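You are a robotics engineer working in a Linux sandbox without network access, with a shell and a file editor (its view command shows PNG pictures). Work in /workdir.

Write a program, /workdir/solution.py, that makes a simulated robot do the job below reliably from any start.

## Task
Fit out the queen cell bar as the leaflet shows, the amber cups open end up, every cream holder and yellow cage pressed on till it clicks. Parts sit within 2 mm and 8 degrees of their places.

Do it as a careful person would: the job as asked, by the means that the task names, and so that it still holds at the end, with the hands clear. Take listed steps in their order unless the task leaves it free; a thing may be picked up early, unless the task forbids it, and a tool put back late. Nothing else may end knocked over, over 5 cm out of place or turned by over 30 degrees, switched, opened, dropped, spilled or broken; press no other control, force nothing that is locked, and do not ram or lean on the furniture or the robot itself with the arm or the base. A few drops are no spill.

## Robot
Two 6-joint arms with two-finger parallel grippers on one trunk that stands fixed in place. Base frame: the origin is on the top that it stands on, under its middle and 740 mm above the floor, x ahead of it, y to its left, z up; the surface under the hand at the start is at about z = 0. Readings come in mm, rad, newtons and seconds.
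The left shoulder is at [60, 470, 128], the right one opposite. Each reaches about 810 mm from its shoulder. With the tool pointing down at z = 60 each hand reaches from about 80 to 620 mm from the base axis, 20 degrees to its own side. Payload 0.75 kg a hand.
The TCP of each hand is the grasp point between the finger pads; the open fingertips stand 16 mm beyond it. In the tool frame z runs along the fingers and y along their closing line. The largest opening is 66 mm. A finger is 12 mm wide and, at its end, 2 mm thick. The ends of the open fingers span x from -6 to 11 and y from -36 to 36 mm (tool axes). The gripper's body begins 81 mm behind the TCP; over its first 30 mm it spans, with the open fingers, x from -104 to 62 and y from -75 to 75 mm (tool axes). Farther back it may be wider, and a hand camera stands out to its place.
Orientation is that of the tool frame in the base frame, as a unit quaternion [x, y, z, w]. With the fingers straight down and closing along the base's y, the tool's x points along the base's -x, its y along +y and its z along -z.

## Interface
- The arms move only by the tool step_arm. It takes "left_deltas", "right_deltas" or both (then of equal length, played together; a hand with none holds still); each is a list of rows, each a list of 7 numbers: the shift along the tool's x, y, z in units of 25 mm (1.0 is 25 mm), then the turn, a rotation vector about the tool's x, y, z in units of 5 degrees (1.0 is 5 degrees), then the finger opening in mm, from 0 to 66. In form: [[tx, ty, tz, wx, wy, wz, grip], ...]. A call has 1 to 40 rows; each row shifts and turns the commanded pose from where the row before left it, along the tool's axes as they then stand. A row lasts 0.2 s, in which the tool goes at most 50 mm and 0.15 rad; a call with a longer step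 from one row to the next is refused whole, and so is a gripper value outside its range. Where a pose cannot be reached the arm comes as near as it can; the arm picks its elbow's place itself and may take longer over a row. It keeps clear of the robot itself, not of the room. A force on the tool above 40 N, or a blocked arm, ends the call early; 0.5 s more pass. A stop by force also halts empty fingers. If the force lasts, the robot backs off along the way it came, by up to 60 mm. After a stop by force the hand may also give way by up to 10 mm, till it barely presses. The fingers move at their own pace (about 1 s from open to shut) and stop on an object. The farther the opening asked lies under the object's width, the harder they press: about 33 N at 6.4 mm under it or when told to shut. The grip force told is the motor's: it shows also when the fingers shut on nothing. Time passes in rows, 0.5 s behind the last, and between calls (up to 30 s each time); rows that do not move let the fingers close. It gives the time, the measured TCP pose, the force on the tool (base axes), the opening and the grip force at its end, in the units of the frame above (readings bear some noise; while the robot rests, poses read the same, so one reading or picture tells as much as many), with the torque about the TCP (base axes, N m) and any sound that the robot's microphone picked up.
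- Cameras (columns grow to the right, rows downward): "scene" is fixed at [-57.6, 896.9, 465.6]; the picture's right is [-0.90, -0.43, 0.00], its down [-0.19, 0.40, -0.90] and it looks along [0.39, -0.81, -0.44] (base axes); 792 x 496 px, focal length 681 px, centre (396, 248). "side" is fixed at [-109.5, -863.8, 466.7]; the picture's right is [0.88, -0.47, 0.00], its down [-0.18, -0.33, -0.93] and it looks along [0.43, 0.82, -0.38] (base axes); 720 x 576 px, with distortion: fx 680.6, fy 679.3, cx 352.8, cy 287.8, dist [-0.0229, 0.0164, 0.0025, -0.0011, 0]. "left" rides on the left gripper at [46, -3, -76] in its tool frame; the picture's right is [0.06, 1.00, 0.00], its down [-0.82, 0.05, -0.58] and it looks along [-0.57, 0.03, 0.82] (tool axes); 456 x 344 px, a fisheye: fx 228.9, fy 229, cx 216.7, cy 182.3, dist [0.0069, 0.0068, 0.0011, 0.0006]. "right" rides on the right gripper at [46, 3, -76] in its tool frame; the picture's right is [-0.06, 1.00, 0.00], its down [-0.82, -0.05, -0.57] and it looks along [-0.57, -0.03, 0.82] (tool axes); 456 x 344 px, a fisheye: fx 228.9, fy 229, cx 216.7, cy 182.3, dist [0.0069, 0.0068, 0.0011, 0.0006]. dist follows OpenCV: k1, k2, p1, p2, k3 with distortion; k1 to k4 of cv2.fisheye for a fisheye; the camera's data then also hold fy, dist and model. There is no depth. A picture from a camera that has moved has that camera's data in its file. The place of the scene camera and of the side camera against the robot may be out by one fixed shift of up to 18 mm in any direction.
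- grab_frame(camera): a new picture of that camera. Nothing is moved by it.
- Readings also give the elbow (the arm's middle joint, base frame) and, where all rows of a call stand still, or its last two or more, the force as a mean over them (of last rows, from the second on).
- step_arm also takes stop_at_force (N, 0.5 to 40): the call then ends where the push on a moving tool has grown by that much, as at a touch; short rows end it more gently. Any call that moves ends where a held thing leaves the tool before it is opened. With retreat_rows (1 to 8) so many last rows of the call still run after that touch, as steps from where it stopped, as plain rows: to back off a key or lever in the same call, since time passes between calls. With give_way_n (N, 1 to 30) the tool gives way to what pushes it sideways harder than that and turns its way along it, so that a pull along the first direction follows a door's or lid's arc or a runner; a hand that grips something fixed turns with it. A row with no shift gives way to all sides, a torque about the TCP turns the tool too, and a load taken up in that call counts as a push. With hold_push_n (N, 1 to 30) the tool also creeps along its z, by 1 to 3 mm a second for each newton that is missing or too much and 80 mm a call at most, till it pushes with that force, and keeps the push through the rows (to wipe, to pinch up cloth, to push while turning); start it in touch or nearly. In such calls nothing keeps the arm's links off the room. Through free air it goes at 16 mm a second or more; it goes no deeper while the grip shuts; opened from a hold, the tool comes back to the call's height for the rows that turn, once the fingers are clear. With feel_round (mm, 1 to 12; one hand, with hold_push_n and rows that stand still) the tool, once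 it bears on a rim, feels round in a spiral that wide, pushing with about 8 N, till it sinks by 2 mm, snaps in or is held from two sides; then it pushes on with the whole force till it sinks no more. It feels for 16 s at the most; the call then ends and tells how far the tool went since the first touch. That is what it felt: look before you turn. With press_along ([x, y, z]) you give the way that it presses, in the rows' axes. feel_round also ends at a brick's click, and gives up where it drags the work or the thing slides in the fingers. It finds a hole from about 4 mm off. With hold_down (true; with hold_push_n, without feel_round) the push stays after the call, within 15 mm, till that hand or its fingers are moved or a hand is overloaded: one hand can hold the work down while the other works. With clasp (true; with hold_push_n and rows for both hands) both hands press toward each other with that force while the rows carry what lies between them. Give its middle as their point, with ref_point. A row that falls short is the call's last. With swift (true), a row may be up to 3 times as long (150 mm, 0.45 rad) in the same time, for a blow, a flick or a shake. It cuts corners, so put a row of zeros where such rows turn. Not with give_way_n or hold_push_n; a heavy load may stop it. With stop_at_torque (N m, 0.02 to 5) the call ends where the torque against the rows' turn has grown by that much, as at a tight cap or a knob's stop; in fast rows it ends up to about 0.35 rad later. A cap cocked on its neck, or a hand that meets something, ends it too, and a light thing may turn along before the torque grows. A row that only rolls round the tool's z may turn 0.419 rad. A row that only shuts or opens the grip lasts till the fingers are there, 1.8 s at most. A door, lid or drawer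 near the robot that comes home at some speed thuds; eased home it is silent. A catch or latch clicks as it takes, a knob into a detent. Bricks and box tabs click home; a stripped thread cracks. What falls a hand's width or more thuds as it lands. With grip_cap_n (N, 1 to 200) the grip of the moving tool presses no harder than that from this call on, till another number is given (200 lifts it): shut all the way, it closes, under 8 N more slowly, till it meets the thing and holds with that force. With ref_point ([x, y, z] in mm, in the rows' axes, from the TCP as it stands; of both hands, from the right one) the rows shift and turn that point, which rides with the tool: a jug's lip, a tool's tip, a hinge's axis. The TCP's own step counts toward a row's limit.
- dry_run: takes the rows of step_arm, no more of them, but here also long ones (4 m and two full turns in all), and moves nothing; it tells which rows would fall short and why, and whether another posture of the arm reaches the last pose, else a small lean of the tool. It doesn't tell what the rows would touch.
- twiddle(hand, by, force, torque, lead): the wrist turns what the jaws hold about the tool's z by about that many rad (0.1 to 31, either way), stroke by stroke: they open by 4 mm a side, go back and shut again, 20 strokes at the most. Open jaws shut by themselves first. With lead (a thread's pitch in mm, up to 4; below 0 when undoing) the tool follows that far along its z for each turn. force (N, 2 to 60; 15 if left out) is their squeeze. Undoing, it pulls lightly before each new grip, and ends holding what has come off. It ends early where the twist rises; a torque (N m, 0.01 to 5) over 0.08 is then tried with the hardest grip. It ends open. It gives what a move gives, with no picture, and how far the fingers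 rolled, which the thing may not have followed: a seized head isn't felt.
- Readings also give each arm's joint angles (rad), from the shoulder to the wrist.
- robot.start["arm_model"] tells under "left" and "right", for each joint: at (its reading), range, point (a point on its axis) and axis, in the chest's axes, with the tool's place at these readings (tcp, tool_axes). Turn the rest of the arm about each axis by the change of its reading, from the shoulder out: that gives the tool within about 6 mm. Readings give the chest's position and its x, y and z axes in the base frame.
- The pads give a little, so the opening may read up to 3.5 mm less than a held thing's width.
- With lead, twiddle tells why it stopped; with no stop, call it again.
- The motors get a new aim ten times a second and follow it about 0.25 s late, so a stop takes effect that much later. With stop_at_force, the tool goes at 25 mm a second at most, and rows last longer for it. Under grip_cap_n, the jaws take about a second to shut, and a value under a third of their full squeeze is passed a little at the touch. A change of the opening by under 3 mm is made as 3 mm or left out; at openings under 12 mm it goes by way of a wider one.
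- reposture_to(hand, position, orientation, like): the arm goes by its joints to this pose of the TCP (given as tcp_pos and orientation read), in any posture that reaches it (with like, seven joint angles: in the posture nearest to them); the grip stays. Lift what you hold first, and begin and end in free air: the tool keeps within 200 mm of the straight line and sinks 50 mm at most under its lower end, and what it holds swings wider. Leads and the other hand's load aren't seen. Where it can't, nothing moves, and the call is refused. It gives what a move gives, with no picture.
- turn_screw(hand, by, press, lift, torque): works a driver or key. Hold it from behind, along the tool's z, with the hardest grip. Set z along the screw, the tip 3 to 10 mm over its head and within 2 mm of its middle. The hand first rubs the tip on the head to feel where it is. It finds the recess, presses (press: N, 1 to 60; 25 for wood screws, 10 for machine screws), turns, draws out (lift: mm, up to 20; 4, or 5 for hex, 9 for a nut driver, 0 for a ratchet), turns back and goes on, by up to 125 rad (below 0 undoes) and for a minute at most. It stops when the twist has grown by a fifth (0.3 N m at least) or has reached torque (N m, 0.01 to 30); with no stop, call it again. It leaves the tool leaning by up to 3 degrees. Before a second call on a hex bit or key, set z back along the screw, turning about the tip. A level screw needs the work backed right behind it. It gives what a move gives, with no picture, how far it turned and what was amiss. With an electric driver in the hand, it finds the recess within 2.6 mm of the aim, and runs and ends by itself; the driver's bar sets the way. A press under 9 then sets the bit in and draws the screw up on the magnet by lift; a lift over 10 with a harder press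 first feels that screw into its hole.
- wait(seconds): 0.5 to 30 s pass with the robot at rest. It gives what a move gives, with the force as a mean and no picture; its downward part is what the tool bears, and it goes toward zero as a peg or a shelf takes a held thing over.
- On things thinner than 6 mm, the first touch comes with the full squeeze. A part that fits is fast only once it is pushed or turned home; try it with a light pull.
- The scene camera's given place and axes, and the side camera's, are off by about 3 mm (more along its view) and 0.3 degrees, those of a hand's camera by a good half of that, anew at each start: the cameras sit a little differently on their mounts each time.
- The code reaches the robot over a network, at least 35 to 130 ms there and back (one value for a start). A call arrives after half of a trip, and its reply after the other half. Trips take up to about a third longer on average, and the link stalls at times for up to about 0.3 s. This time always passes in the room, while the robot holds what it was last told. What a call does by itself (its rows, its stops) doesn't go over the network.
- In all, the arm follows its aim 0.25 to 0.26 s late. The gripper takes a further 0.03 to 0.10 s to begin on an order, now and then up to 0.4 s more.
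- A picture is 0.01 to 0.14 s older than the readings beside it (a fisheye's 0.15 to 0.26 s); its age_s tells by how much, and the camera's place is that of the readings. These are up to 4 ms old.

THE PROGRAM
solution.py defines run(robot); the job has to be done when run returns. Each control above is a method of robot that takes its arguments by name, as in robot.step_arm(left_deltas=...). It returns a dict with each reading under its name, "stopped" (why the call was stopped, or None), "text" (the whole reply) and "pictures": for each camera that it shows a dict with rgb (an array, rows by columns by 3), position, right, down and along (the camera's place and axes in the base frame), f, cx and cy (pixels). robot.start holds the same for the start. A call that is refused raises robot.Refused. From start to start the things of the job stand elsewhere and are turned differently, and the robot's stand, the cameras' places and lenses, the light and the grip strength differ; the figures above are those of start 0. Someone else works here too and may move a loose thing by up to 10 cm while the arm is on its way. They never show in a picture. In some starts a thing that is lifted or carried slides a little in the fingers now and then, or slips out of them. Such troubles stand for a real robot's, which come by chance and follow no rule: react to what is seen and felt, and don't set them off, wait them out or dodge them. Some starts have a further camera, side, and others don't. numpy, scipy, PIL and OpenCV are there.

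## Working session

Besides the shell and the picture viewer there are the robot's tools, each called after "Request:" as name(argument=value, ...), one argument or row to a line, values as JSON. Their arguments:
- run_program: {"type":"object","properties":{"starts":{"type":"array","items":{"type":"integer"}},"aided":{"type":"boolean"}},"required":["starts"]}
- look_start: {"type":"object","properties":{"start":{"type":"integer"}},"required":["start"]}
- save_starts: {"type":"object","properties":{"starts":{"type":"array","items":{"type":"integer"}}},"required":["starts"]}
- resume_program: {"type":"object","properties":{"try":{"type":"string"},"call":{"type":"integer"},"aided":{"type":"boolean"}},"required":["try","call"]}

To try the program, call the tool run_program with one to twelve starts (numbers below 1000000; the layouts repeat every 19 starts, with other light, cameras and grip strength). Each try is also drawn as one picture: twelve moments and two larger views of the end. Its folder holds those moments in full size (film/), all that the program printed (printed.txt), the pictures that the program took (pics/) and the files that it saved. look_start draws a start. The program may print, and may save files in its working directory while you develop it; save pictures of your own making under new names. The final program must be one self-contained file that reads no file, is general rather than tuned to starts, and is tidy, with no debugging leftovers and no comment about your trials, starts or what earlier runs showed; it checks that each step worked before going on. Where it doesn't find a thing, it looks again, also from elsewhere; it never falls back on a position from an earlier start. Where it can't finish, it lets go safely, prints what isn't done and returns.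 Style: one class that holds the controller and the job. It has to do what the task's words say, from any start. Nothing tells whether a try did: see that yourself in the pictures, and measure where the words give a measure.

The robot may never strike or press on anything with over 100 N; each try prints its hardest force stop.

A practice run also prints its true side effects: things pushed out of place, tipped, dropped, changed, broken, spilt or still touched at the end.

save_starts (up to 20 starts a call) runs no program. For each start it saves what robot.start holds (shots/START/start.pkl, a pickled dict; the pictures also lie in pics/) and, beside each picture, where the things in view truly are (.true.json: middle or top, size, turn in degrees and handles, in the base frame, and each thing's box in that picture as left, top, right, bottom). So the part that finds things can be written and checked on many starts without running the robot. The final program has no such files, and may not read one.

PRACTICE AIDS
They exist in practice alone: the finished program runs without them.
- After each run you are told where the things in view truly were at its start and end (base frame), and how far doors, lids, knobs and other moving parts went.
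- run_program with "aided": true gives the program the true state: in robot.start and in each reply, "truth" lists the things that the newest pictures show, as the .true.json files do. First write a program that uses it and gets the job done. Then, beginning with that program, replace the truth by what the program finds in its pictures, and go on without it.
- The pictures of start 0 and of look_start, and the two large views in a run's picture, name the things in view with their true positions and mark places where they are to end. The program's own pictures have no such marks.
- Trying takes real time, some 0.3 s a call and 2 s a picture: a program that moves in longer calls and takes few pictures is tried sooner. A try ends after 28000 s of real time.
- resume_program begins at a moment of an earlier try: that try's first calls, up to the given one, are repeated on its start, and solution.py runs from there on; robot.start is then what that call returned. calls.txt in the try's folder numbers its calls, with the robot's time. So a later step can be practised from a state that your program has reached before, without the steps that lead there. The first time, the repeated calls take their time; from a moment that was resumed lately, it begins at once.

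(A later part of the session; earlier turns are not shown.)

```bash
cd /workdir; python3 final.py; grep -n "environ\|GLARE\|MIX" clean.py; sed -n 1,400p clean.py
```

```text
kw once endpoint
kw once orientation
kw once like
kw once grip_cap_n
kw once borderType
kw once rcond
1859 lines, longest 120
"""Fits out the queen cell bar: holders on the studs, cups in the holders, cages over the cups."""
import contextlib
import functools
import itertools
from types import SimpleNamespace as Record

import cv2
import numpy as np
from scipy import ndimage
from scipy.spatial.transform import Rotation

HANDS = ("left", "right")
MOVING_JOINTS = [0, 1, 3, 4, 5, 6]
FINE_JOINTS = [1, 3, 4]
EX, EY, UP = np.eye(3)
TOOL_DOWN = np.diag([-1.0, 1.0, -1.0])

# The arm: masses in kg, give of the joints in rad per N m, their slack in rad (bare, per N m).
LINK_MASSES = (0.8, 0.7, 0.8)
JOINT_GIVE = np.array([0.0, 3.4, 2.8, 0.0, 0.0, 0.0]) * 1e-3
JOINT_SLACK = np.array([4.8, 2.5, 6.8, 2.2, 1.5, 4.0]) * 1e-3
SLACK_PER_LOAD = np.array([0.0, 1.35, 0.0, 0.0, 0.0, 0.0]) * 1e-3
LINK_FLEX = np.array([0.0, 0.0, 1.5, 3.0, 2.5, 0.0]) * 1e-3
# A joint that is farther than this from where its command should put it has been held back.
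MOST_BIAS = 0.03
# How far a joint's command has to lead its reading, in rad, for each N m that it is to press with.
JOINT_YIELD = np.array([23.3, 3.8, 4.4, 100.0, 27.0, 96.0]) * 1e-3
# Spread of the calibration's unknowns: joint offsets, flex of the links, camera shift, camera turn.
CALIBRATION_SPREAD = np.r_[0.02, 0.02, 0.02, 0.05, 0.05, 0.07, 0.0007, 0.0012, 0.003, 0.003,
                           [2.0] * 3, [0.004] * 3]

# One finger's outline as its camera sees it (tool frame, y from the pad's face, mm):
# outer knuckle, near corner of the tip, far corner of the tip, far edge of the pad.
FINGER_OUTLINE = np.array([[17.6, 19.3, -30.5], [7.6, 0.0, 18.0], [-2.0, 0.0, 18.0], [-20.6, 4.5, -43.3]])

# The hand's hull (tool frame, mm). A finger's sections: z, least x, greatest x, thickness, margin.
FINGER_SECTIONS = ((17, -5, 11, 3, 0), (7, -7, 12, 7, 1), (-5, -11, 14, 11, 2), (-18, -15, 16, 16, 3),
                   (-32, -19, 18, 21, 4), (-48, -23, 23, 27, 6), (-64, -25, 25, 32, 8))
BODY_HULL = np.array([[x, y, z, 10] for x in np.linspace(-104, 62, 9) for y in np.linspace(-75, 75, 8)
                      for z in (-81, -111, -150) if z == -81 or x in (-104, 62) or abs(y) == 75])
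FINGERTIP, TIP_HALF_WIDTH = np.array([2.5, 0.0, 17.0]), 8.0
PITCHES = (-55, -45, -30, -15, 0, 15, 25, 35)
PITCH_LIMITS = (-70.0, 50.0)
# The tilts at which a part can be set down on the table, and the cost of the moves that are then still to come.
RESTS = ((0, 12), (90, 28), (-90, 28), (180, 45))
APPROACH = 30.0
PUSHES = range(6, 28, 3)
# Where a part that lands on a rim is tried next (tool axes, mm).
SEARCH = np.array([[0, 0, 0], [0, 0, 0], [1, 0, 0], [-1, 0, 0], [0, 1, 0], [0, -1, 0], [0, 0, 0]])
MOST_ROUNDS = 100
# Ways round an obstacle, smallest first: the arm is raised, drawn in or stretched out, and swung aside.
DETOURS = sorted((np.array([swing, -lift - 0.6 * fold, fold, 0, 0, 0])
                  for lift in (0, 0.06, 0.13, 0.22, 0.35, 0.5, 0.8) for fold in (0, -0.3, 0.4, -0.6, 0.8, 1.3)
                  for swing in (0, -0.15, 0.15, -0.4, 0.4)), key=lambda detour: np.abs(detour) @ [3, 2, 1, 0, 0, 0])

# The jig in its own frame (y along the bar), as boxes: y of the middle, half x, half y, foot, top.
JIG_FOOT = 0.9
SOCKET_YS = (-75.0, -25.0, 25.0, 75.0)
JIG_BOXES = np.array([[0, 34.3, 144.1, 0, 19.3], [0, 13.1, 129.7, 19.3, 31.6]]
                     + [[y, 12.3, 12.35, 31.6, 32.8] for y in SOCKET_YS]
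                     + [[y, 27.8, 7.8, 32.5, 34.5] for y in (-116, 116)]) + [0, 0, 0, JIG_FOOT, JIG_FOOT]
PLATE_TOP = JIG_BOXES[2, 4]

# Where the left hand looks over the table from (x, y, pitch); the right one mirrors it.
OVERVIEW_STOPS = ((260, 420, 5), (380, 450, -8), (380, 200, -8), (270, 120, 5), (150, 210, 3))
OVERVIEW_SHIFTS = (0, 0, -50, 40, -90)
HEADINGS = np.arange(-180.0, 180.0, 20.0)
PLAN_CELL = 3.0
PLAN_GRID = np.moveaxis(np.mgrid[-60:730:PLAN_CELL, -750:660:PLAN_CELL], 0, -1)
# The boards' looks and half sizes; the leaflet's half width and lean.
BOARDS = {"green": (60.0, 110.0, 2.5), "brown": (25.0, 100.0, 11.0)}
LEAFLET_HALF, LEAFLET_LEAN = 210.0, 34.0

# Where the bare table makes up most of what is seen (middle, half size); how far its tones vary; a burnt-out value.
TABLE_MIDDLE, TABLE_HALF = np.array([220.0, 0.0]), np.array([160.0, 520.0])
WOOD_SPREAD = np.array([0.7, 0.13, 0.19])
BURNT = 250

# The parts, in mm about their middles, in the order in which they are fitted.
# seat: the height of a fitted part's middle over the socket plate. entry: how much higher it first meets anything.
# rim: held up higher than this over its seat, it has missed the mouth. inside: this low it has surely found it.
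# touch: a push of this many newtons tells that it bears on something.
# width: what the fingers read when they hold it. squeeze: their force.
# pitch: the best pitch of the tool to fit it, and the cost of each degree off. slant: how aslant it may be set down.
# holds: where along its axis the fingertips go when it stands, and when it lies.
# pixel, scale: the grain at which it is matched. least: the score of a match that is to be believed.
# vague: by how many degrees its lean in one picture may be wrong. slots: how many ring its side.
# profile: radius and height of each corner from the foot's middle to the top's, and the shade of the face after it.
SHAPES = {
    "holder": Record(
        radius=11.0, half=8.0, seat=8.0, entry=8.0, rim=8.5, inside=2.5, touch=6, clicks=True,
        width=21.0, squeeze=200, pitch=(0, 1.5), slant=20, holds=((-4, -2, 0), (0.5,)),
        pixel=0.5, scale=2.0, least=60, vague=9, slots=0,
        profile=np.array([[0, -0.5, -0.7], [7, -0.5, -0.8], [7, -8, 0], [11, -8, -0.45], [11, 3, -0.36],
                          [9.5, 3, -0.2], [9.5, 6.7, -0.08], [8.05, 8, 0], [7.05, 8, 0], [6.1, 6.6, -0.5],
                          [6.1, 3.5, -0.29], [0, 3.5, 0]])),
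    "cup": Record(
        radius=6.0, half=6.5, seat=17.8, entry=5.0, rim=3.0, inside=0.0, touch=10, clicks=False,
        width=11.0, squeeze=12, pitch=(15, 0.4), slant=15, holds=((0.5, 2), (-2.5,)),
        pixel=0.4, scale=2.0, least=70, vague=9, slots=0,
        profile=np.array([[0, -6.5, 0], [4.9, -6.5, -0.1], [5.5, 6.5, 0], [4, 6.5, -0.93], [3.6, -5, -1.3],
                          [0, -5, 0]])),
    "cage": Record(
        radius=11.5, half=34.0, seat=45.3, entry=13.0, rim=3.7, inside=2.5, touch=6, clicks=True,
        width=21.0, squeeze=200, pitch=(0, 1.5), slant=0, holds=((12, 18), (8, 0, 18, -8, -18, 26, -26)),
        pixel=0.8, scale=4.0, least=700, vague=1, slots=8,
        profile=np.array([[0, 32, -0.7], [9.4, 32, -0.65], [9.4, -34, 0], [11, -34, 0], [11, -24.2, -0.15],
                          [10.8, 26.6, 0], [10.8, 34, 0], [0, 34, 0]])),
}
KINDS = list(SHAPES)
# How a rendering's layers (outline, shade, normals, rim of the outline) usually show in the likeness and in
# the lightness: their strengths, the spread of these, and the picture's noise.
LAYER_MODELS = ((np.array([0.85, 0, 0, 0, 0, 0]), np.array([0.06, 0.1, 0.01, 0.01, 0.01, 0.3]), 0.25),
                (np.array([0, 1.0, 0, 0, 0.22, 0]), np.array([0.4, 0.06, 0.1, 0.1, 0.1, 0.1]), 0.2))
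SLOTTED_FACE = 4


def unit(v):
    v = np.asarray(v, float)
    return v / np.maximum(np.linalg.norm(v, axis=-1, keepdims=True), 1e-12)


def turn(vector):
    """The rotation matrix of a rotation vector."""
    return cv2.Rodrigues(np.asarray(vector, float))[0]


def turn_of(matrix):
    return Rotation.from_matrix(matrix).as_rotvec()


def about(axis, degrees):
    return turn(np.radians(degrees) * np.asarray(axis, float))


def tool_axes(heading, pitch):
    """The tool pointing down, its camera away from the heading; a pitch below 0 points it toward the heading."""
    return about(UP, heading) @ TOOL_DOWN @ about(EY, pitch)


def bearing(vector):
    return np.degrees(np.arctan2(vector[1], vector[0]))


def wrap(degrees):
    return (degrees + 180) % 360 - 180


def angle_between(a, b):
    return np.degrees(np.arccos(np.clip(np.dot(unit(a), unit(b)), -1, 1)))


def nearest_rotation(matrix):
    u, _, vt = np.linalg.svd(np.asarray(matrix, float))
    return u @ vt


def frame_of(axis):
    """Some right-handed axes whose third is this direction."""
    x, y, z = axis / np.linalg.norm(axis)
    sign = 1.0 if z >= 0 else -1.0
    k = -1 / (sign + z)
    return np.array([[1 + sign * x * x * k, x * y * k, x], [sign * x * y * k, sign + y * y * k, y], [-sign * x, -y, z]])


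def rim_points(axis, radius, half):
    """Points round both ends and the middle of a cylinder."""
    angles = np.linspace(0, 2 * np.pi, 8, endpoint=False)
    points = np.array([[radius * np.cos(a), radius * np.sin(a), h] for a in angles for h in (-half, 0, half)])
    return points @ frame_of(axis).T


def outline_of(part):
    shape = SHAPES[part.kind]
    return part.centre + rim_points(part.axis, shape.radius, shape.half)


def likely_part(kind, centre, axis, promise, doubt=5.0, known=False):
    """A loose part: how well worth a look it is, how far (mm) it may be off, and whether it has been measured."""
    return Record(kind=kind, centre=centre, axis=axis, promise=promise, doubt=doubt, known=known)


def apart(a, b):
    """The level distance between two points."""
    return np.linalg.norm((a - b)[:2])


def reach_down(kind, axis):
    """How far below its middle a part's lowest point lies."""
    return SHAPES[kind].half * abs(axis[2]) + SHAPES[kind].radius * np.hypot(*axis[:2])


def lean_of(held):
    """The pitch of the tool at which the part that it holds is upright."""
    return np.degrees(np.arctan2(held.axis[0], -held.axis[2]))


def loose_ways(axis, across, height, tilt):
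    """The ways in which a part that is not held may be off."""
    return np.r_[np.c_[np.diag([across, across, height]), np.zeros((3, 3))],
                 np.c_[np.zeros((2, 3)), frame_of(axis)[:, :2].T * tilt]]


def jacobian(function, x, steps):
    """The function's value at x and its derivatives by forward differences."""
    value = function(x)
    columns = [(function(x + step * e) - value) / step for step, e in zip(steps, np.eye(len(x)))]
    return value, np.array(columns).T


def sample(image, pixels, interpolation=cv2.INTER_LINEAR):
    pixels = np.asarray(pixels, np.float32)
    return cv2.remap(image, pixels[..., 0], pixels[..., 1], interpolation)


def to_pixels(lens, points):
    """Projects points of the camera's frame through a fisheye."""
    radius = np.maximum(np.hypot(points[..., 0], points[..., 1]), 1e-9)
    theta = np.arctan2(radius, points[..., 2])
    bent = theta * np.polyval([*lens.dist[::-1], 1.0], theta ** 2)
    return points[..., :2] * (bent / radius)[..., None] * lens.focal + lens.centre


def to_rays(lens, pixels):
    flat = (np.asarray(pixels, float) - lens.centre) / lens.focal
    bent = np.maximum(np.linalg.norm(flat, axis=-1), 1e-9)
    theta = bent
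    for _ in range(8):
        theta = bent / np.polyval([*lens.dist[::-1], 1.0], theta ** 2)
    return np.concatenate([flat * (np.sin(theta) / bent)[..., None], np.cos(theta)[..., None]], -1)


def rays_hit_box(points, eye, low, high):
    """Tells for each point whether the box lies between it and the eye."""
    way = eye - points + 1e-9
    first, second = (low - points) / way, (high - points) / way
    enter, leave = np.minimum(first, second).max(1), np.maximum(first, second).min(1)
    return (enter < leave) & (leave > 0) & (enter < 1)


def ramp(values, low, high):
    return np.clip((values - low) / (high - low), 0, 1)


def log_tones(colours):
    """Lightness, redness and blueness, as logarithms."""
    red, green, blue = np.moveaxis(np.log(colours + 6), -1, 0)
    return np.stack([green, red - green, blue - green], -1)


def likeness(kind, tones):
    """From 0 to 1, how much each pixel's tones are those of a thing of this kind."""
    light, red, blue = np.moveaxis(tones, -1, 0)
    green = -red - 0.6 * blue
    if kind == "cage":
        return ramp(blue, -0.25, -0.8) * ramp(green, -0.05, 0.25)
    if kind == "cup":
        return np.maximum(ramp(red, 0.1, 0.3) * ramp(blue, -0.12, -0.42),
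                          ramp(red - 0.2 * np.minimum(light + 1.7, 0), 0.38, 0.5))
    if kind == "far cup":
        return np.maximum(likeness("cup", tones), 0.7 * ramp(red, 0.07, 0.2) * ramp(light, -0.8, -0.55))
    if kind == "holder":
        green = blur(green, 1.0)
        return ramp(green, 0.008, 0.028) * ramp(green, 0.16, 0.1) * ramp(red, 0.08, 0.02) * ramp(light, -2.3, -1.8)
    if kind == "far holder":
        # Its light rim shows beside its dark hollow even where glare leaves it no colour.
        ringed = np.minimum(*(blur(morph(light, hat, 9), 2) for hat in (cv2.MORPH_TOPHAT, cv2.MORPH_BLACKHAT)))
        foreign = np.max([ramp(red, 0.07, 0.15), ramp(blue, -0.25, -0.4), ramp(light, -1.0, -1.3)], 0)
        cream = opened(likeness("holder", tones) * ramp(light, -1.3, -0.9), 5)
        return ramp(ringed, 0.015, 0.05) * (1 + cream - morph(blur(foreign, 0.7), cv2.MORPH_DILATE, 13)) / 2
    if kind == "green":
        return ramp(red, -0.2, -0.35) * ramp(green, 0.15, 0.3)
    if kind == "brown":
        return ramp(red, 0.1, 0.25) * ramp(blue, -0.6, -0.35)
    if kind == "table":
        return ramp(np.abs(red), 0.12, 0.06) * ramp(np.abs(blue), 0.16, 0.1) * ramp(light, -0.7, -0.5)
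    if kind == "jig":
        return ramp(light, -0.35, -0.75) * ramp(red, -0.05, 0.05) - 0.4
    return ramp(blue, 0.07, 0.16) * ramp(light, -0.8, -0.5)


def render(shape, centre, axis, eye, rays, softness):
    """The layers of a part's look along rays from an eye."""
    frame = frame_of(axis)
    origin, ways = (eye - centre) @ frame, rays.reshape(-1, 3) @ frame
    flat, toward = (ways[:, :2] ** 2).sum(1), ways[:, :2] @ origin[:2]
    near = np.flatnonzero(toward ** 2 >= flat * (origin[:2] @ origin[:2] - shape.radius ** 2))
    ways, flat, toward = ways[near], flat[near], toward[near]
    corners, edges = shape.profile[:-1, :2], np.diff(shape.profile[:, :2], axis=0)
    outward, upward = unit(edges[:, ::-1] * [1, -1]).T[..., None]
    gap = outward * corners[:, :1] + upward * (corners[:, 1:] - origin[2])
    a = outward ** 2 * flat - (upward * ways[:, 2]) ** 2 + 1e-15
    b = outward ** 2 * toward + upward * ways[:, 2] * gap
    c = outward ** 2 * (origin[:2] @ origin[:2]) - gap ** 2
    depths = (-b - np.sign(outward) * np.sqrt(np.maximum(b * b - a * c, 0))) / a
    radii = np.sqrt(np.maximum(origin[:2] @ origin[:2] + depths * (2 * toward + depths * flat), 1e-9))
    across, up = radii - corners[:, :1], origin[2] + depths * ways[:, 2] - corners[:, 1:]
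    along = (across * edges[:, :1] + up * edges[:, 1:]) / (edges ** 2).sum(1, keepdims=True)
    depths[(np.abs(across * outward + up * upward) > 1e-3) | (np.abs(along - 0.5) > 0.5)] = np.inf
    hit = np.flatnonzero(depths.min(0) < np.inf)
    face = depths[:, hit].argmin(0)
    points = origin + depths[face, hit, None] * ways[hit]
    normals = np.c_[points[:, :2] / radii[face, hit, None] * outward[face], upward[face]] @ frame.T
    layers = np.zeros((rays[..., 0].size, 5), np.float32)
    ripple = np.cos(2 * np.pi * shape.slots * along[face, hit]) * (face == SLOTTED_FACE) * bool(shape.slots)
    layers[near[hit]] = np.c_[np.ones(len(hit)), shape.profile[face, 2] * (1 - ripple), normals]
    layers = blur(layers.reshape(*rays.shape[:2], 5), softness)
    return np.dstack([layers, 4 * layers[..., 0] * (1 - layers[..., 0])])


def blur(image, sigma):
    return cv2.GaussianBlur(image, (0, 0), sigma)


def morph(image, operation, width):
    return cv2.morphologyEx(image, operation, cv2.getStructuringElement(cv2.MORPH_ELLIPSE, (width, width)))


def opened(image, width):
    """The image without its bright specks and lines of less than this width."""
    return morph(blur(image, 0.7), cv2.MORPH_OPEN, width)


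def match_plan(plan, pattern, reach, yaws):
    """For each cell of a plan, the best score of a pattern of weights(x, y), and the turn that gives it."""
    count = int(reach / PLAN_CELL)
    grid = np.moveaxis(np.mgrid[-count:count + 1, -count:count + 1], 0, -1) * PLAN_CELL
    patterns = [pattern(*np.moveaxis(grid @ about(UP, yaw)[:2, :2], -1, 0)).astype(np.float32) for yaw in yaws]
    scores = np.array([cv2.filter2D(plan, -1, weights, borderType=cv2.BORDER_CONSTANT) for weights in patterns])
    return scores.max(0), np.asarray(yaws)[scores.argmax(0)]


def best_match(plan, pattern, reach, yaws):
    """The score, place and turn of a pattern's best match in a plan."""
    scores, turns = match_plan(plan, pattern, reach, yaws)
    cell = np.unravel_index(scores.argmax(), scores.shape)
    return scores[cell], np.r_[PLAN_GRID[cell], 0], turns[cell]


def slab_pattern(half_x, half_y, rim, x, y):
    """A rectangle against its surroundings."""
    outside = np.maximum(np.abs(x) - half_x, np.abs(y) - half_y)
    inner = ramp(outside, PLAN_CELL / 2, -PLAN_CELL / 2)
    outer = (1 - inner) * (outside < rim)
    return inner / inner.sum() - 1.5 * outer / outer.sum()


def leaflet_pattern(x, y):
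    """The strip over the leaflet's foot against the table before and beside it."""
    strip = (x > 0) & (x < 24) & (np.abs(y) < LEAFLET_HALF)
    around = (np.abs(x) < 24) & (np.abs(y) < LEAFLET_HALF + 30) & ~strip
    return strip / strip.sum() - around / around.sum()


def jig_pattern(x, y):
    """The jig's dark base and plates against its light bar and the table."""
    x, y = np.abs(x), np.abs(y)
    base = (x < 35) & (y < 145)
    light = (x < 13) & (y < 130) & (np.abs(np.abs(y - 50) - 25) > 12)
    return (base - 2.5 * light - 0.8 * ((x < 52) & (y < 175) & ((x > 39) | (y > 150)))) / base.sum()


def box(middle, axes, half):
    return np.r_[middle, np.ravel(axes), half]


def distances(points, boxes):
    """From each point to the nearest of the boxes."""
    local = np.matmul(points - boxes[:, None, :3], boxes[:, 3:12].reshape(-1, 3, 3))
    beyond = np.abs(local) - boxes[:, None, 12:]
    return (np.linalg.norm(np.maximum(beyond, 0), axis=-1) + np.minimum(beyond.max(-1), 0)).min(0)


def hidden(points, eye, boxes):
    """Tells for each point whether one of the boxes hides it from the eye."""
    frames = [(each[:3], each[3:12].reshape(3, 3), each[12:]) for each in boxes]
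    return np.any([rays_hit_box((points - middle) @ axes, (eye - middle) @ axes, -half, half)
                   for middle, axes, half in frames], 0)


@functools.lru_cache(None)
def hand_hull(opening):
    """Spheres (x, y, z, radius) that cover the fingers and the gripper's body."""
    fingers = [[x, side * (opening / 2 + y), z, margin] for z, low, high, thickness, margin in FINGER_SECTIONS
               for x in np.linspace(low, high, 3) for y in (0, thickness) for side in (-1, 1)]
    return np.r_[fingers, BODY_HULL]


class Setback(Exception):
    """A step did not work; the job looks again and goes on."""


class QueenCellBar:
    """The controller of both arms and the job."""

    def __init__(self, robot):
        self.robot = robot
        self.troubles = (Setback, robot.Refused, np.linalg.LinAlgError)
        self.reply = robot.start
        self.arms = {hand: self.build_arm(hand) for hand in HANDS}
```

```bash
cd /workdir; sed -n 400,880p clean.py
```

```text
        self.arms = {hand: self.build_arm(hand) for hand in HANDS}
        self.jig = None
        self.jig_sightings = []
        self.fixtures = {}
        self.table = np.ones(PLAN_GRID.shape[:2], np.float32)
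        self.parts = []
        self.misses = []
        self.clicks = 0
        self.calibrated = False
        self.sockets = [Record(y=y, stack=[]) for y in SOCKET_YS]

    # ------------------------------------------------------------------ kinematics

    def build_arm(self, hand):
        """Takes an arm's dimensions from the robot's own model."""
        start = self.robot.start
        model = start["arm_model"][hand]
        chest = np.array(start["chest axes"], float).T
        points = np.array(model["point"], float)[MOVING_JOINTS] @ chest.T + start["chest position"]
        tcp = chest @ model["tcp"] + start["chest position"]
        shoulder, elbow, wrist = points[1], points[2], points[4]
        upper = np.linalg.norm(elbow - shoulder)
        side = chest @ model["axis"][1]
        lean = np.arctan2((elbow - shoulder) @ np.cross(side, UP), (elbow - shoulder)[2])
        arm = Record(hand=hand, shoulder=shoulder, upper=upper, fore=np.linalg.norm(wrist - elbow),
                     tool=np.linalg.norm(tcp - wrist), crank=lean - model["at"][1],
                     sense=np.sign(model["axis"][0][2]), limits=np.array(model["range"])[MOVING_JOINTS],
                     calibration=np.zeros(len(CALIBRATION_SPREAD)), finger_fit=None,
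                     bias=np.zeros(6), play=np.zeros(6), grip=66.0, held=None, lens=None, wood=None,
                     snags=[], parked=False)
        arm.q = self.read_joints(arm)
        arm.home = self.posture(arm, shoulder * [1, 0.9, 0] + [200, 0, 300], TOOL_DOWN)
        arm.command = arm.q + self.sag(arm, arm.q)
        return arm

    @staticmethod
    def chain(arm, q):
        """The tool's place and axes at these joint angles, with a point and the axis of each joint."""
        base = turn(UP * arm.sense * q[0])
        side = base[:, 1]
        elbow = arm.shoulder + arm.upper * (base @ [np.sin(q[1] + arm.crank), 0, np.cos(q[1] + arm.crank)])
        fore = base @ turn(EY * (q[1] + q[2])) @ turn(UP * arm.sense * q[3])
        wrist = elbow + arm.fore * fore[:, 2]
        axes = fore @ turn(EY * q[4]) @ turn(UP * arm.sense * q[5])
        return (wrist + arm.tool * axes[:, 2], axes,
                np.array([arm.shoulder, arm.shoulder, elbow, wrist, wrist, wrist]),
                np.array([UP * arm.sense, side, side, fore[:, 2] * arm.sense, fore[:, 1], axes[:, 2] * arm.sense]))

    @staticmethod
    def posture(arm, place, axes):
        """The joint angles that reach a pose, the wrist always bent the same way; None if it is too far."""
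        reach = place - arm.tool * axes[:, 2] - arm.shoulder
        span, a, b = np.linalg.norm(reach), arm.upper, arm.fore
        if not abs(a - b) + 1 < span < a + b - 1e-3:
            return None
        heading, slope = np.arctan2(reach[1], reach[0]), np.arctan2(np.hypot(*reach[:2]), reach[2])
        shoulder = slope - np.arccos((a * a + span * span - b * b) / (2 * a * span)) - arm.crank
        fore = slope + np.arccos((b * b + span * span - a * a) / (2 * b * span))
        w = (turn(UP * heading) @ turn(EY * fore)).T @ axes
        return np.array([arm.sense * heading, shoulder, fore - shoulder, arm.sense * np.arctan2(w[1, 2], w[0, 2]),
                         np.arccos(np.clip(w[2, 2], -1, 1)), arm.sense * np.arctan2(w[2, 1], -w[2, 0])])

    def loads(self, arm, q):
        """The torque that the arm's own weight puts on each joint, in N m."""
        place, axes, points, joint_axes = self.chain(arm, q)
        centres = (0.4 * points[1] + 0.6 * points[2], (points[2] + points[4]) / 2, place - 110 * axes[:, 2])
        torques = np.zeros(6)
        for mass, centre, carriers in zip(LINK_MASSES, centres, (2, 3, 6)):
            lever = (centre - points[:carriers]) * 9.81e-3 * mass
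            torques[:carriers] += lever[:, 0] * joint_axes[:carriers, 1] - lever[:, 1] * joint_axes[:carriers, 0]
        return torques

    def sag(self, arm, q):
        return -JOINT_GIVE * self.loads(arm, q)

    def slack(self, arm, q):
        return JOINT_SLACK + SLACK_PER_LOAD * np.abs(self.loads(arm, q))

    def joint_errors(self, arm, q, calibration=None):
        """How far the links truly stand from the motors' readings."""
        calibration = arm.calibration if calibration is None else calibration
        return calibration[:6] + (LINK_FLEX + np.r_[0, calibration[6:10], 0]) * self.loads(arm, q)

    def pose(self, arm, q=None, calibration=None):
        """The tool's true place and axes at these readings (by default the present ones)."""
        q = arm.q if q is None else q
        return self.chain(arm, q + self.joint_errors(arm, q, calibration))[:2]

    def solve(self, arm, place, axes):
        """The readings at which the tool truly has this pose, or None."""
        q = self.posture(arm, place, axes)
        return None if q is None else q - self.joint_errors(arm, q)

    def read_joints(self, arm):
        """The joint readings, refined by the finer reading of the tool's pose."""
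        rough = np.array(self.reply[f"{arm.hand}_joint angles"], float)[MOVING_JOINTS]
        axes = Rotation.from_quat(self.reply[f"{arm.hand}_orientation"]).as_matrix()
        return self.refine_joints(arm, rough, np.array(self.reply[f"{arm.hand}_tcp_pos"], float), axes, 0.002)

    def refine_joints(self, arm, rough, place, axes, axes_spread):
        now, now_axes, points, joint_axes = self.chain(arm, rough)
        rows = np.r_[np.cross(joint_axes, now - points).T / 0.1, joint_axes.T / axes_spread, np.eye(6) / 0.002]
        gaps = np.r_[(place - now) / 0.1, turn_of(axes @ now_axes.T) / axes_spread, np.zeros(6)]
        return rough + np.linalg.lstsq(rows, gaps, rcond=None)[0]

    # ------------------------------------------------------------------ motion

    def take(self, reply):
        """Notes a reply's readings, and where each joint stands within its slack."""
        self.reply = reply
        heard = [line for line in reply["text"].splitlines() if line.startswith("heard")]
        self.clicks += any("snap" in line or "click" in line for line in heard)
        for arm in self.arms.values():
            arm.q = self.read_joints(arm)
            lag, slack = arm.command - arm.q - self.sag(arm, arm.q), self.slack(arm, arm.q)
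            arm.play = np.clip(lag - arm.bias, -slack, slack)
            arm.bias = np.clip(lag - arm.play, -MOST_BIAS, MOST_BIAS)
        return reply

    @staticmethod
    def snag(arm, q, reason):
        """A setback in a posture, which is shunned from now on."""
        arm.snags.append(q)
        return Setback(reason)

    def opening(self, arm):
        return self.reply[f"{arm.hand}_opening"]

    def push(self, arm):
        """The force with which the tool bears down."""
        return self.reply[f"{arm.hand}_ft_force"][2]

    def between(self, arm, start, end, step=30.0):
        """Joint angles evenly spaced from start to end, each a short row from the one before."""
        swing = np.abs(end - start)
        length = np.linalg.norm(self.chain(arm, end)[0] - self.chain(arm, start)[0])
        count = int(max(length / step, swing.sum() / 0.14, swing[:3].max() / 0.06)) + 1
        return list(np.linspace(start, end, count + 1)[1:])

    def send(self, arm, commands, rest=0, **options):
        """Plays a list of joint commands as rows of step_arm, then some rows that stand still."""
        knots = [arm.command, *commands]
        commands = [q for a, b in zip(knots, knots[1:]) for q in self.between(arm, a, b)] + [knots[-1]] * rest
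        for first in range(0, len(commands), 40):
            batch = commands[first:first + 40]
            poses = [self.chain(arm, q)[:2] for q in [arm.command] + batch]
            rows = [[*(axes.T @ (end - start) / 25), *(np.degrees(turn_of(axes.T @ end_axes)) / 5), arm.grip]
                    for (start, axes), (end, end_axes) in zip(poses, poses[1:])]
            reply = self.robot.step_arm(**{f"{arm.hand}_deltas": np.array(rows).tolist()}, **options)
            arm.command = batch[-1]
            self.take(reply)
            if reply["stopped"]:
                arm.command, arm.bias = arm.q, np.zeros(6)
                raise self.snag(arm, arm.q, reply["stopped"])
        return self.reply

    def aim_for(self, arm, q, motion):
        """The command that brings the joints to q, each coming from the side that its motion tells."""
        play = np.where(np.abs(motion) > 4e-4, np.sign(motion) * self.slack(arm, q), arm.play)
        return q + self.sag(arm, q) + arm.bias + play

    def glide(self, arm, place, axes=None, step=8.0):
        """Moves the tool along a straight line to a pose."""
        here, here_axes = self.pose(arm)
        swing = np.zeros(3) if axes is None else turn_of(axes @ here_axes.T)
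        count = int(max(np.linalg.norm(place - here) / step, np.linalg.norm(swing) / 0.08)) + 1
        path = [arm.q]
        for share in np.arange(1, count + 1) / count:
            q = self.solve(arm, here + share * (place - here), turn(share * swing) @ here_axes)
            if q is None or np.abs(q - path[-1]).max() > 0.6:
                raise Setback("a place is out of reach")
            path.append(q)
        return self.send(arm, [self.aim_for(arm, q, q - arm.q) for q in path[1:]])

    def reposture(self, arm, q):
        """Goes by the joints to these readings; this also makes the commanded pose known again."""
        command = q + self.sag(arm, q)
        place, axes = self.chain(arm, command)[:2]
        reply = self.robot.reposture_to(hand=arm.hand, position=place.tolist(),
                                        orientation=Rotation.from_matrix(axes).as_quat().tolist(),
                                        like=np.insert(command, 2, 0.0).tolist())
        arm.command, arm.bias = command, np.zeros(6)
        return self.take(reply)

    def tool_point(self, arm, tip):
        """Where a point of the tool is, and the rates at which the joints shift it and turn the tool."""
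        place, axes, points, joint_axes = self.chain(arm, arm.q + self.joint_errors(arm, arm.q))
        point = place + axes @ tip
        return point, np.r_[np.cross(joint_axes, point - points).T, joint_axes.T]

    def settle(self, arm, place, axes, tip, tolerance, height_tolerance, tries):
        """Nudges the joints till a point of the tool lies where that pose would put it."""
        goal = place + axes @ tip
        weights = np.r_[1, 1, tolerance / height_tolerance, [25.0] * 3]
        for attempt in range(tries + 1):
            point, rates = self.tool_point(arm, tip)
            error = np.r_[goal - point, turn_of(axes @ self.pose(arm)[1].T)]
            if attempt == tries or (np.linalg.norm(error[:2]) < tolerance and abs(error[2]) < height_tolerance
                                    and np.linalg.norm(error[3:]) < 0.025):
                return error[:3]
            rates = rates * weights[:, None]
            choices = []
            for used in itertools.product((0, 1), repeat=3):
                free = np.array(used + (1, 1, 1), bool)
                motion = np.zeros(6)
                motion[free] = np.linalg.solve(rates[:, free].T @ rates[:, free] + 30 * np.eye(free.sum()),
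                                               rates[:, free].T @ (error * weights))
                reversals = (motion[:3] * arm.play[:3] < 0).sum()
                cost = ((rates @ motion - error * weights) ** 2).sum() + (0.3 * sum(used) + reversals) * tolerance ** 2
                choices.append((cost, motion))
            motion = min(choices, key=lambda choice: choice[0])[1]
            self.send(arm, [self.aim_for(arm, arm.q + motion, motion)])

    def set_grip(self, arm, opening, **options):
        arm.grip = min(float(opening), 66.0)
        return self.send(arm, [], rest=2, **options)

    # ------------------------------------------------------------------ pictures

    def look(self, arm):
        """A picture of this hand's camera, once the arm is at rest."""
        self.send(arm, [], rest=1)
        return self.make_view(arm, self.robot.grab_frame(camera=arm.hand)["pictures"][arm.hand])

    def make_view(self, arm, picture):
        """A picture with its pose: the place from the readings that moves also go by, the turn from the camera."""
        axes = nearest_rotation(np.array([picture["right"], picture["down"], picture["along"]]).T)
        image = np.asarray(picture["rgb"], np.float32)
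        tcp, hand_axes = self.chain(arm, arm.q)[:2]
        if arm.lens is None:
            lens = Record(focal=np.array([picture["f"], picture["fy"]]), dist=list(picture["dist"]),
                          centre=np.array([picture["cx"], picture["cy"]]),
                          place=hand_axes.T @ (picture["position"] - tcp), axes=hand_axes.T @ axes)
            lens.rays = to_rays(lens, np.moveaxis(np.indices(image.shape[:2])[::-1], 0, -1))
            arm.lens = lens
        q = self.refine_joints(arm, arm.q, tcp, axes @ arm.lens.axes.T, 0.0003)
        return self.place_view(Record(arm=arm, lens=arm.lens, q=q, image=image, opening=self.opening(arm)))

    @staticmethod
    def mount(arm, calibration=None):
        """The camera's true place and axes in the tool's frame."""
        calibration = arm.calibration if calibration is None else calibration
        return arm.lens.place + calibration[10:13], turn(calibration[13:16]) @ arm.lens.axes

    def camera_pose(self, arm, q, calibration=None):
        tcp, hand_axes = self.pose(arm, q, calibration)
        place, axes = self.mount(arm, calibration)
        return tcp + hand_axes @ place, hand_axes @ axes

    def place_view(self, view):
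        """Gives a view its camera pose and tones as now calibrated, and a mask of what the fingers leave free."""
        view.eye, view.axes = self.camera_pose(view.arm, view.q)
        view.free = self.free_pixels(view.arm, view.opening, margin=1.0 if view.arm.finger_fit else 3.5)
        view.tones = None if view.arm.wood is None else self.tones(view)
        return view

    @staticmethod
    def wood_tones(views):
        """The tones that the table has for a camera, whatever its colour cast; burnt-out pixels tell no colour."""
        colours = []
        for view in views:
            rays = view.lens.rays[view.free] @ view.axes.T
            spots = view.eye[:2] + rays[:, :2] * view.eye[2] / np.maximum(-rays[:, 2:], 0.6)
            ahead = (rays[:, 2] < -0.6) & (np.abs(spots - TABLE_MIDDLE) < TABLE_HALF).all(1)
            colours.append(blur(view.image, 0.6)[view.free][ahead])
        colours = np.concatenate(colours)
        tones, peaks = log_tones(colours), colours.max(1)
        light = peaks > 0.75 * np.median(peaks)
        return np.r_[np.median(tones[light, 0]), np.median(tones[light & (peaks < BURNT - 5), 1:], 0)]

    @staticmethod
    def tones(view):
        """Each pixel's lightness against the table's, and its redness and blueness against those of wood as light."""
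        image = blur(view.image, 0.6)
        tones = log_tones(image) - view.arm.wood.astype(np.float32)
        light, red, blue = np.moveaxis(tones, -1, 0)
        # A burnt-out green is made up from the blue as it would be on wood, a burnt-out red as on something cream.
        burnt_red, burnt_green, burnt_blue = np.moveaxis(image > BURNT, -1, 0)
        light += np.maximum(blue, 0) * burnt_green
        blue[burnt_green & ~burnt_blue & (blue > 0) & (blue < 0.2)] = 0
        red[burnt_red] = np.maximum(red, np.where(burnt_green, -0.6, -1.2) * np.maximum(blue, 0))[burnt_red]
        wood = view.free & (view.lens.rays @ view.axes[2] < -0.6) & (np.abs(tones) < WOOD_SPREAD).all(-1)
        even = cv2.morphologyEx(blur(light, 1.0), cv2.MORPH_GRADIENT, np.ones((5, 5))) < 0.06
        plain = tones[cv2.erode((wood & even).astype(np.uint8), np.ones((7, 7))) > 0]
        levels = np.arange(-0.2, 0.5, 0.04)
        bands = [plain[np.abs(plain[:, 0] - level) < 0.03] for level in levels]
        curve = np.array([[-0.3, 0, 0]] + [np.median(band, 0) for band in bands if len(band) > 300])
        for channel in (1, 2):
            tones[..., channel] -= np.interp(tones[..., 0], curve[:, 0], curve[:, channel])
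        return tones

    def free_pixels(self, arm, opening, margin):
        eye, axes = self.mount(arm)
        ahead = unit(axes[:, 2] * [1, 0, 1])
        frame = np.array([EY, np.cross(ahead, EY), ahead]).T
        rays = arm.lens.rays @ axes.T @ frame
        across, down = np.moveaxis(rays[..., :2] / np.maximum(rays[..., 2:], 1e-3), -1, 0)
        free = arm.lens.rays[..., 2] > np.cos(np.radians(57))
        for side in (-1, 1):
            outline = ((FINGER_OUTLINE + [0, opening / 2, 0]) * [1, side, 1] - eye) @ frame
            knuckle, near, far, heel = outline[:, :2] / outline[:, 2:] * [side, 1]
            beyond = far + 4 * (heel - far)
            slack = margin / 100
            inner = np.interp(down, [near[1], far[1], beyond[1]], [near[0], far[0], beyond[0]])
            upper = np.interp(side * across, [near[0], knuckle[0]], [near[1], knuckle[1] - 0.01])
            free &= (side * across < inner - slack) | (down < upper - slack)
        return free

    @staticmethod
    def project(view, points):
        return to_pixels(view.lens, (np.asarray(points, float) - view.eye) @ view.axes)

    @staticmethod
    def is_free(view, pixels):
        return sample(view.free.astype(np.uint8), np.atleast_2d(pixels)[None] if np.ndim(pixels) < 3 else pixels,
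                      cv2.INTER_NEAREST).reshape(np.shape(pixels)[:-1]) > 0

    def without(self, view, outlines):
        """The view with what lies within these outlines of points counted as hidden."""
        covered = np.zeros(view.free.shape, np.uint8)
        for outline in outlines:
            cv2.fillConvexPoly(covered, cv2.convexHull(self.project(view, outline).astype(np.int32)), 1)
        return Record(**{**vars(view), "free": view.free & ~ndimage.binary_dilation(covered, iterations=4)})

    @staticmethod
    def find_edges(view, pixels, normals, reach):
        """Along each normal, the offset and height of the steepest rise in brightness."""
        offsets = np.arange(-reach - 1, reach + 1.01, 0.5)
        profiles = sample(view.image[..., 1], pixels[:, None] + offsets[:, None] * normals[:, None], cv2.INTER_CUBIC)
        rises = profiles[:, 2:] - profiles[:, :-2]
        best = rises[:, 1:-1].argmax(1) + 1
        before, peak, after = (rises[np.arange(len(pixels)), best + k] for k in (-1, 0, 1))
        shift = 0.25 * (before - after) / np.minimum(before - 2 * peak + after, -1e-6)
        return offsets[best + 1] + np.clip(shift, -0.5, 0.5), np.where((peak >= before) & (peak >= after), peak, 0)

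    def fit_edges(self, view, points, tangents, brighter, camera, prior, reaches, usable):
        """Fits the six numbers of camera(x) so that the model's edges meet those in the picture."""
        def pixels_of(x, these):
            eye, axes = camera(x)
            return to_pixels(view.lens, (these - eye) @ axes)

        x = np.zeros(6)
        for reach in reaches:
            pixels = pixels_of(x, points)
            normals = unit(pixels_of(x, points + tangents) - pixels)[:, ::-1] * [1, -1]
            normals *= np.sign(((pixels_of(x, points + brighter) - pixels) * normals).sum(1))[:, None]
            offsets, rises = self.find_edges(view, pixels, normals, reach)
            tried = usable(pixels + normals * (reach + 1)) & usable(pixels - normals * (reach + 1))
            good = tried & (rises > 4)
            if good.sum() < 12:
                return None
            found = (pixels + normals * offsets[:, None])[good]
            for _ in range(4):
                gaps, rates = jacobian(lambda y: ((pixels_of(y, points[good]) - found) * normals[good]).sum(1),
                                       x, [1e-2] * 3 + [1e-4] * 3)
                weights = 1 / (1 + (gaps / (reach / 4)) ** 2) / (0.5 * reach) ** 2
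                information = rates.T @ (rates * weights[:, None])
                x = x - np.linalg.solve(information + prior, rates.T @ (gaps * weights) + prior @ x)
        close = (np.abs(gaps) < 0.7).sum()
        return Record(x=x, information=information, count=close, share=close / tried.sum())

    # ------------------------------------------------------------------ the jig and the calibration

    def fit_fingers(self, view):
        """Finds from the open fingers' outline how the camera sits on the gripper."""
        points, tangents, outward = [], [], []
        for side in (-1, 1):
            outline = (FINGER_OUTLINE + [0, view.opening / 2, 0]) * [1, side, 1]
            for a, b, shares, away in ((0, 1, np.linspace(0.35, 0.95, 14), EX),
                                       (1, 2, np.linspace(0.25, 0.75, 5), -side * EY),
                                       (2, 3, np.linspace(0.05, 0.8, 18), -side * EY)):
                points += [outline[a] + share * (outline[b] - outline[a]) for share in shares]
                tangents += [unit(outline[b] - outline[a])] * len(shares)
                outward += [away] * len(shares)
        arm = view.arm
        return self.fit_edges(view, np.array(points), np.array(tangents), np.array(outward),
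                              lambda x: self.mount(arm, np.r_[np.zeros(10), x]), np.diag(CALIBRATION_SPREAD[10:] ** -2),
                              (12, 6, 3, 2), lambda pixels: np.ones(len(pixels), bool))

    def jig_edges(self, eye):
        """Points on the jig's contrasting edges that an eye sees, their directions and their brighter sides."""
        base_ys = np.arange(-140, 141, 5.0)
        gap_ys = np.r_[[y + d for y in (-50, 0, 50) for d in range(-9, 10, 3)],
                       [y + d for y in (-98, 98) for d in range(-6, 7, 3)]]
        across = np.arange(-9, 10, 3.0)
        edges = [(0, 0, -1, base_ys[np.abs(base_ys) > 48], 1), (0, 0, 1, base_ys, 1)]
        for side in (-1, 1):
            edges += [(0, 1, side, np.arange(-30, 31, 5.0), 1), (1, 0, side, gap_ys, -1), (1, 1, side, across, -1)]
            edges += [(plate, 1, side, across, 1) for plate in range(2, 6)]
            for clamp in (6, 7):
                edges += [(clamp, 1, side, np.array([-25, -22, -19, 19, 22, 25]), -1),
                          (clamp, 0, side, np.arange(-5, 6, 3.3), -1)]
        points, outward, brighter, owners = [], [], [], []
        for block, axis, side, spots, sign in edges:
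            middle, half_x, half_y, foot, top = JIG_BOXES[block]
            normal = side * np.eye(3)[axis]
            face = middle * EY + normal * (half_x, half_y)[axis]
            height = foot if (eye - face) @ normal > 0 else top
            points += [face + spot * np.eye(3)[1 - axis] + height * UP for spot in spots]
            outward += [normal] * len(spots)
            brighter += [sign * normal] * len(spots)
            owners += [block] * len(spots)
        points, owners, seen = np.array(points), np.array(owners), np.ones(len(points), bool)
        stacks = [block for socket in self.sockets for block in self.stack_blocks(socket)]
        for block, (middle, half_x, half_y, foot, top) in enumerate([*JIG_BOXES, *stacks]):
            margin = np.where((owners == block) | (block < 2) | ((owners == 1) & (block < 6)), -0.2, 1.0)[:, None]
            seen &= ~rays_hit_box(points, eye, np.array([-half_x, middle - half_y, foot]) - margin,
                                  np.array([half_x, middle + half_y, top]) + margin)
        return points[seen], np.cross(UP, np.array(outward)[seen]), np.array(brighter)[seen]

    @staticmethod
    def jig_frame(jig):
        return np.array([jig[0], jig[1], 0.0]), turn(UP * jig[2])

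    def seat(self, socket, kind=None):
        """The middle of a part of this kind when it sits on a socket; without a kind, that of the plate."""
        origin, axes = self.jig_frame(self.jig)
        return origin + axes @ [0, socket.y, PLATE_TOP + (SHAPES[kind].seat if kind else 0)]

    def align(self, view, points, brighter, axes, search):
        """The camera's axes, turned by up to so many pixels, at which edge points best part bright from dark."""
        shifts, found = np.array(list(itertools.product(range(-search, search + 1), repeat=2))), []
        for roll in np.arange(-(search // 9), search // 9 + 1) * 0.045:
            rolled = axes @ turn(UP * roll)
            bright, dark = (to_pixels(view.lens, (points + side * brighter) @ rolled) + shifts[:, None]
                            for side in (3, -3))
            contrast = sample(view.image[..., 1], bright) - sample(view.image[..., 1], dark)
            scores = (contrast * self.is_free(view, bright) * self.is_free(view, dark)).sum(1)
            du, dv = shifts[scores.argmax()]
            found.append((scores.max(), rolled @ turn(np.array([dv, -du, 0]) / view.lens.focal[0])))
        return max(found, key=lambda match: match[0])[1]

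    def fit_jig(self, view, jig, spread, search):
        """The camera's pose in the jig's frame; spread is how far (mm, rad) it may be from the expected one."""
        origin, jig_axes = self.jig_frame(jig)
        eye, axes = jig_axes.T @ (view.eye - origin), jig_axes.T @ view.axes
        points, tangents, brighter = self.jig_edges(eye)
        axes = self.align(view, points - eye, brighter, axes, search)
        fit = self.fit_edges(view, points, tangents, brighter, lambda x: (eye + x[:3], turn(x[3:]) @ axes),
                             np.diag(np.repeat(spread, 3) ** -2.0), (5, 4, 3, 2, 1.5),
                             lambda pixels: self.is_free(view, pixels))
        if fit is None or fit.count < 45 or fit.share < 0.6:
            return None
        fit.eye, fit.axes, fit.arm, fit.q = eye + fit.x[:3], turn(fit.x[3:]) @ axes, view.arm, view.q
        return fit

    def calibrate(self):
        """Solves for both arms' errors and the jig's place from all sightings of the jig and the fingers."""
        size = len(CALIBRATION_SPREAD)
        state = np.r_[self.arms["left"].calibration, self.arms["right"].calibration, self.jig]
        prior = np.diag(np.r_[CALIBRATION_SPREAD, CALIBRATION_SPREAD, 1e3, 1e3, 1.0] ** -2.0)
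        scatter = np.diag(np.repeat([0.4, 0.0015], 3) ** 2)
        steps = np.r_[CALIBRATION_SPREAD * 1e-3, 1e-2, 1e-2, 1e-5]
        for _ in range(3):
            normal, slope = prior.copy(), prior @ np.r_[state[:-3], 0, 0, 0]
            for k, arm in enumerate(self.arms.values()):
                if arm.finger_fit:
                    own = slice(k * size + 10, k * size + 16)
                    normal[own, own] += arm.finger_fit.information
                    slope[own] += arm.finger_fit.information @ (state[own] - arm.finger_fit.x)
            for fit in self.jig_sightings:
                def gap(unknowns):
                    eye, axes = self.camera_pose(fit.arm, fit.q, unknowns[:size])
                    origin, jig_axes = self.jig_frame(unknowns[size:])
                    return np.r_[jig_axes.T @ (eye - origin) - fit.eye, turn_of(jig_axes.T @ axes @ fit.axes.T)]

                own = np.r_[np.arange(size) + size * HANDS.index(fit.arm.hand), 2 * size + np.arange(3)]
                error, rates = jacobian(gap, state[own], steps)
                weight = np.linalg.inv(np.linalg.inv(fit.information + 1e-6 * np.eye(6)) + scatter)
                fit.misfit = error @ weight @ error
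                weight /= 1 + fit.misfit / 200 if len(self.jig_sightings) > 6 and fit.settled else 1
                fit.settled = True
                normal[np.ix_(own, own)] += rates.T @ weight @ rates
                slope[own] += rates.T @ weight @ error
            state = state - np.linalg.solve(normal, slope)
        self.arms["left"].calibration, self.arms["right"].calibration, self.jig = np.split(state, [size, 2 * size])

    # ------------------------------------------------------------------ keeping clear

    @staticmethod
    def stand_boxes(arm):
```

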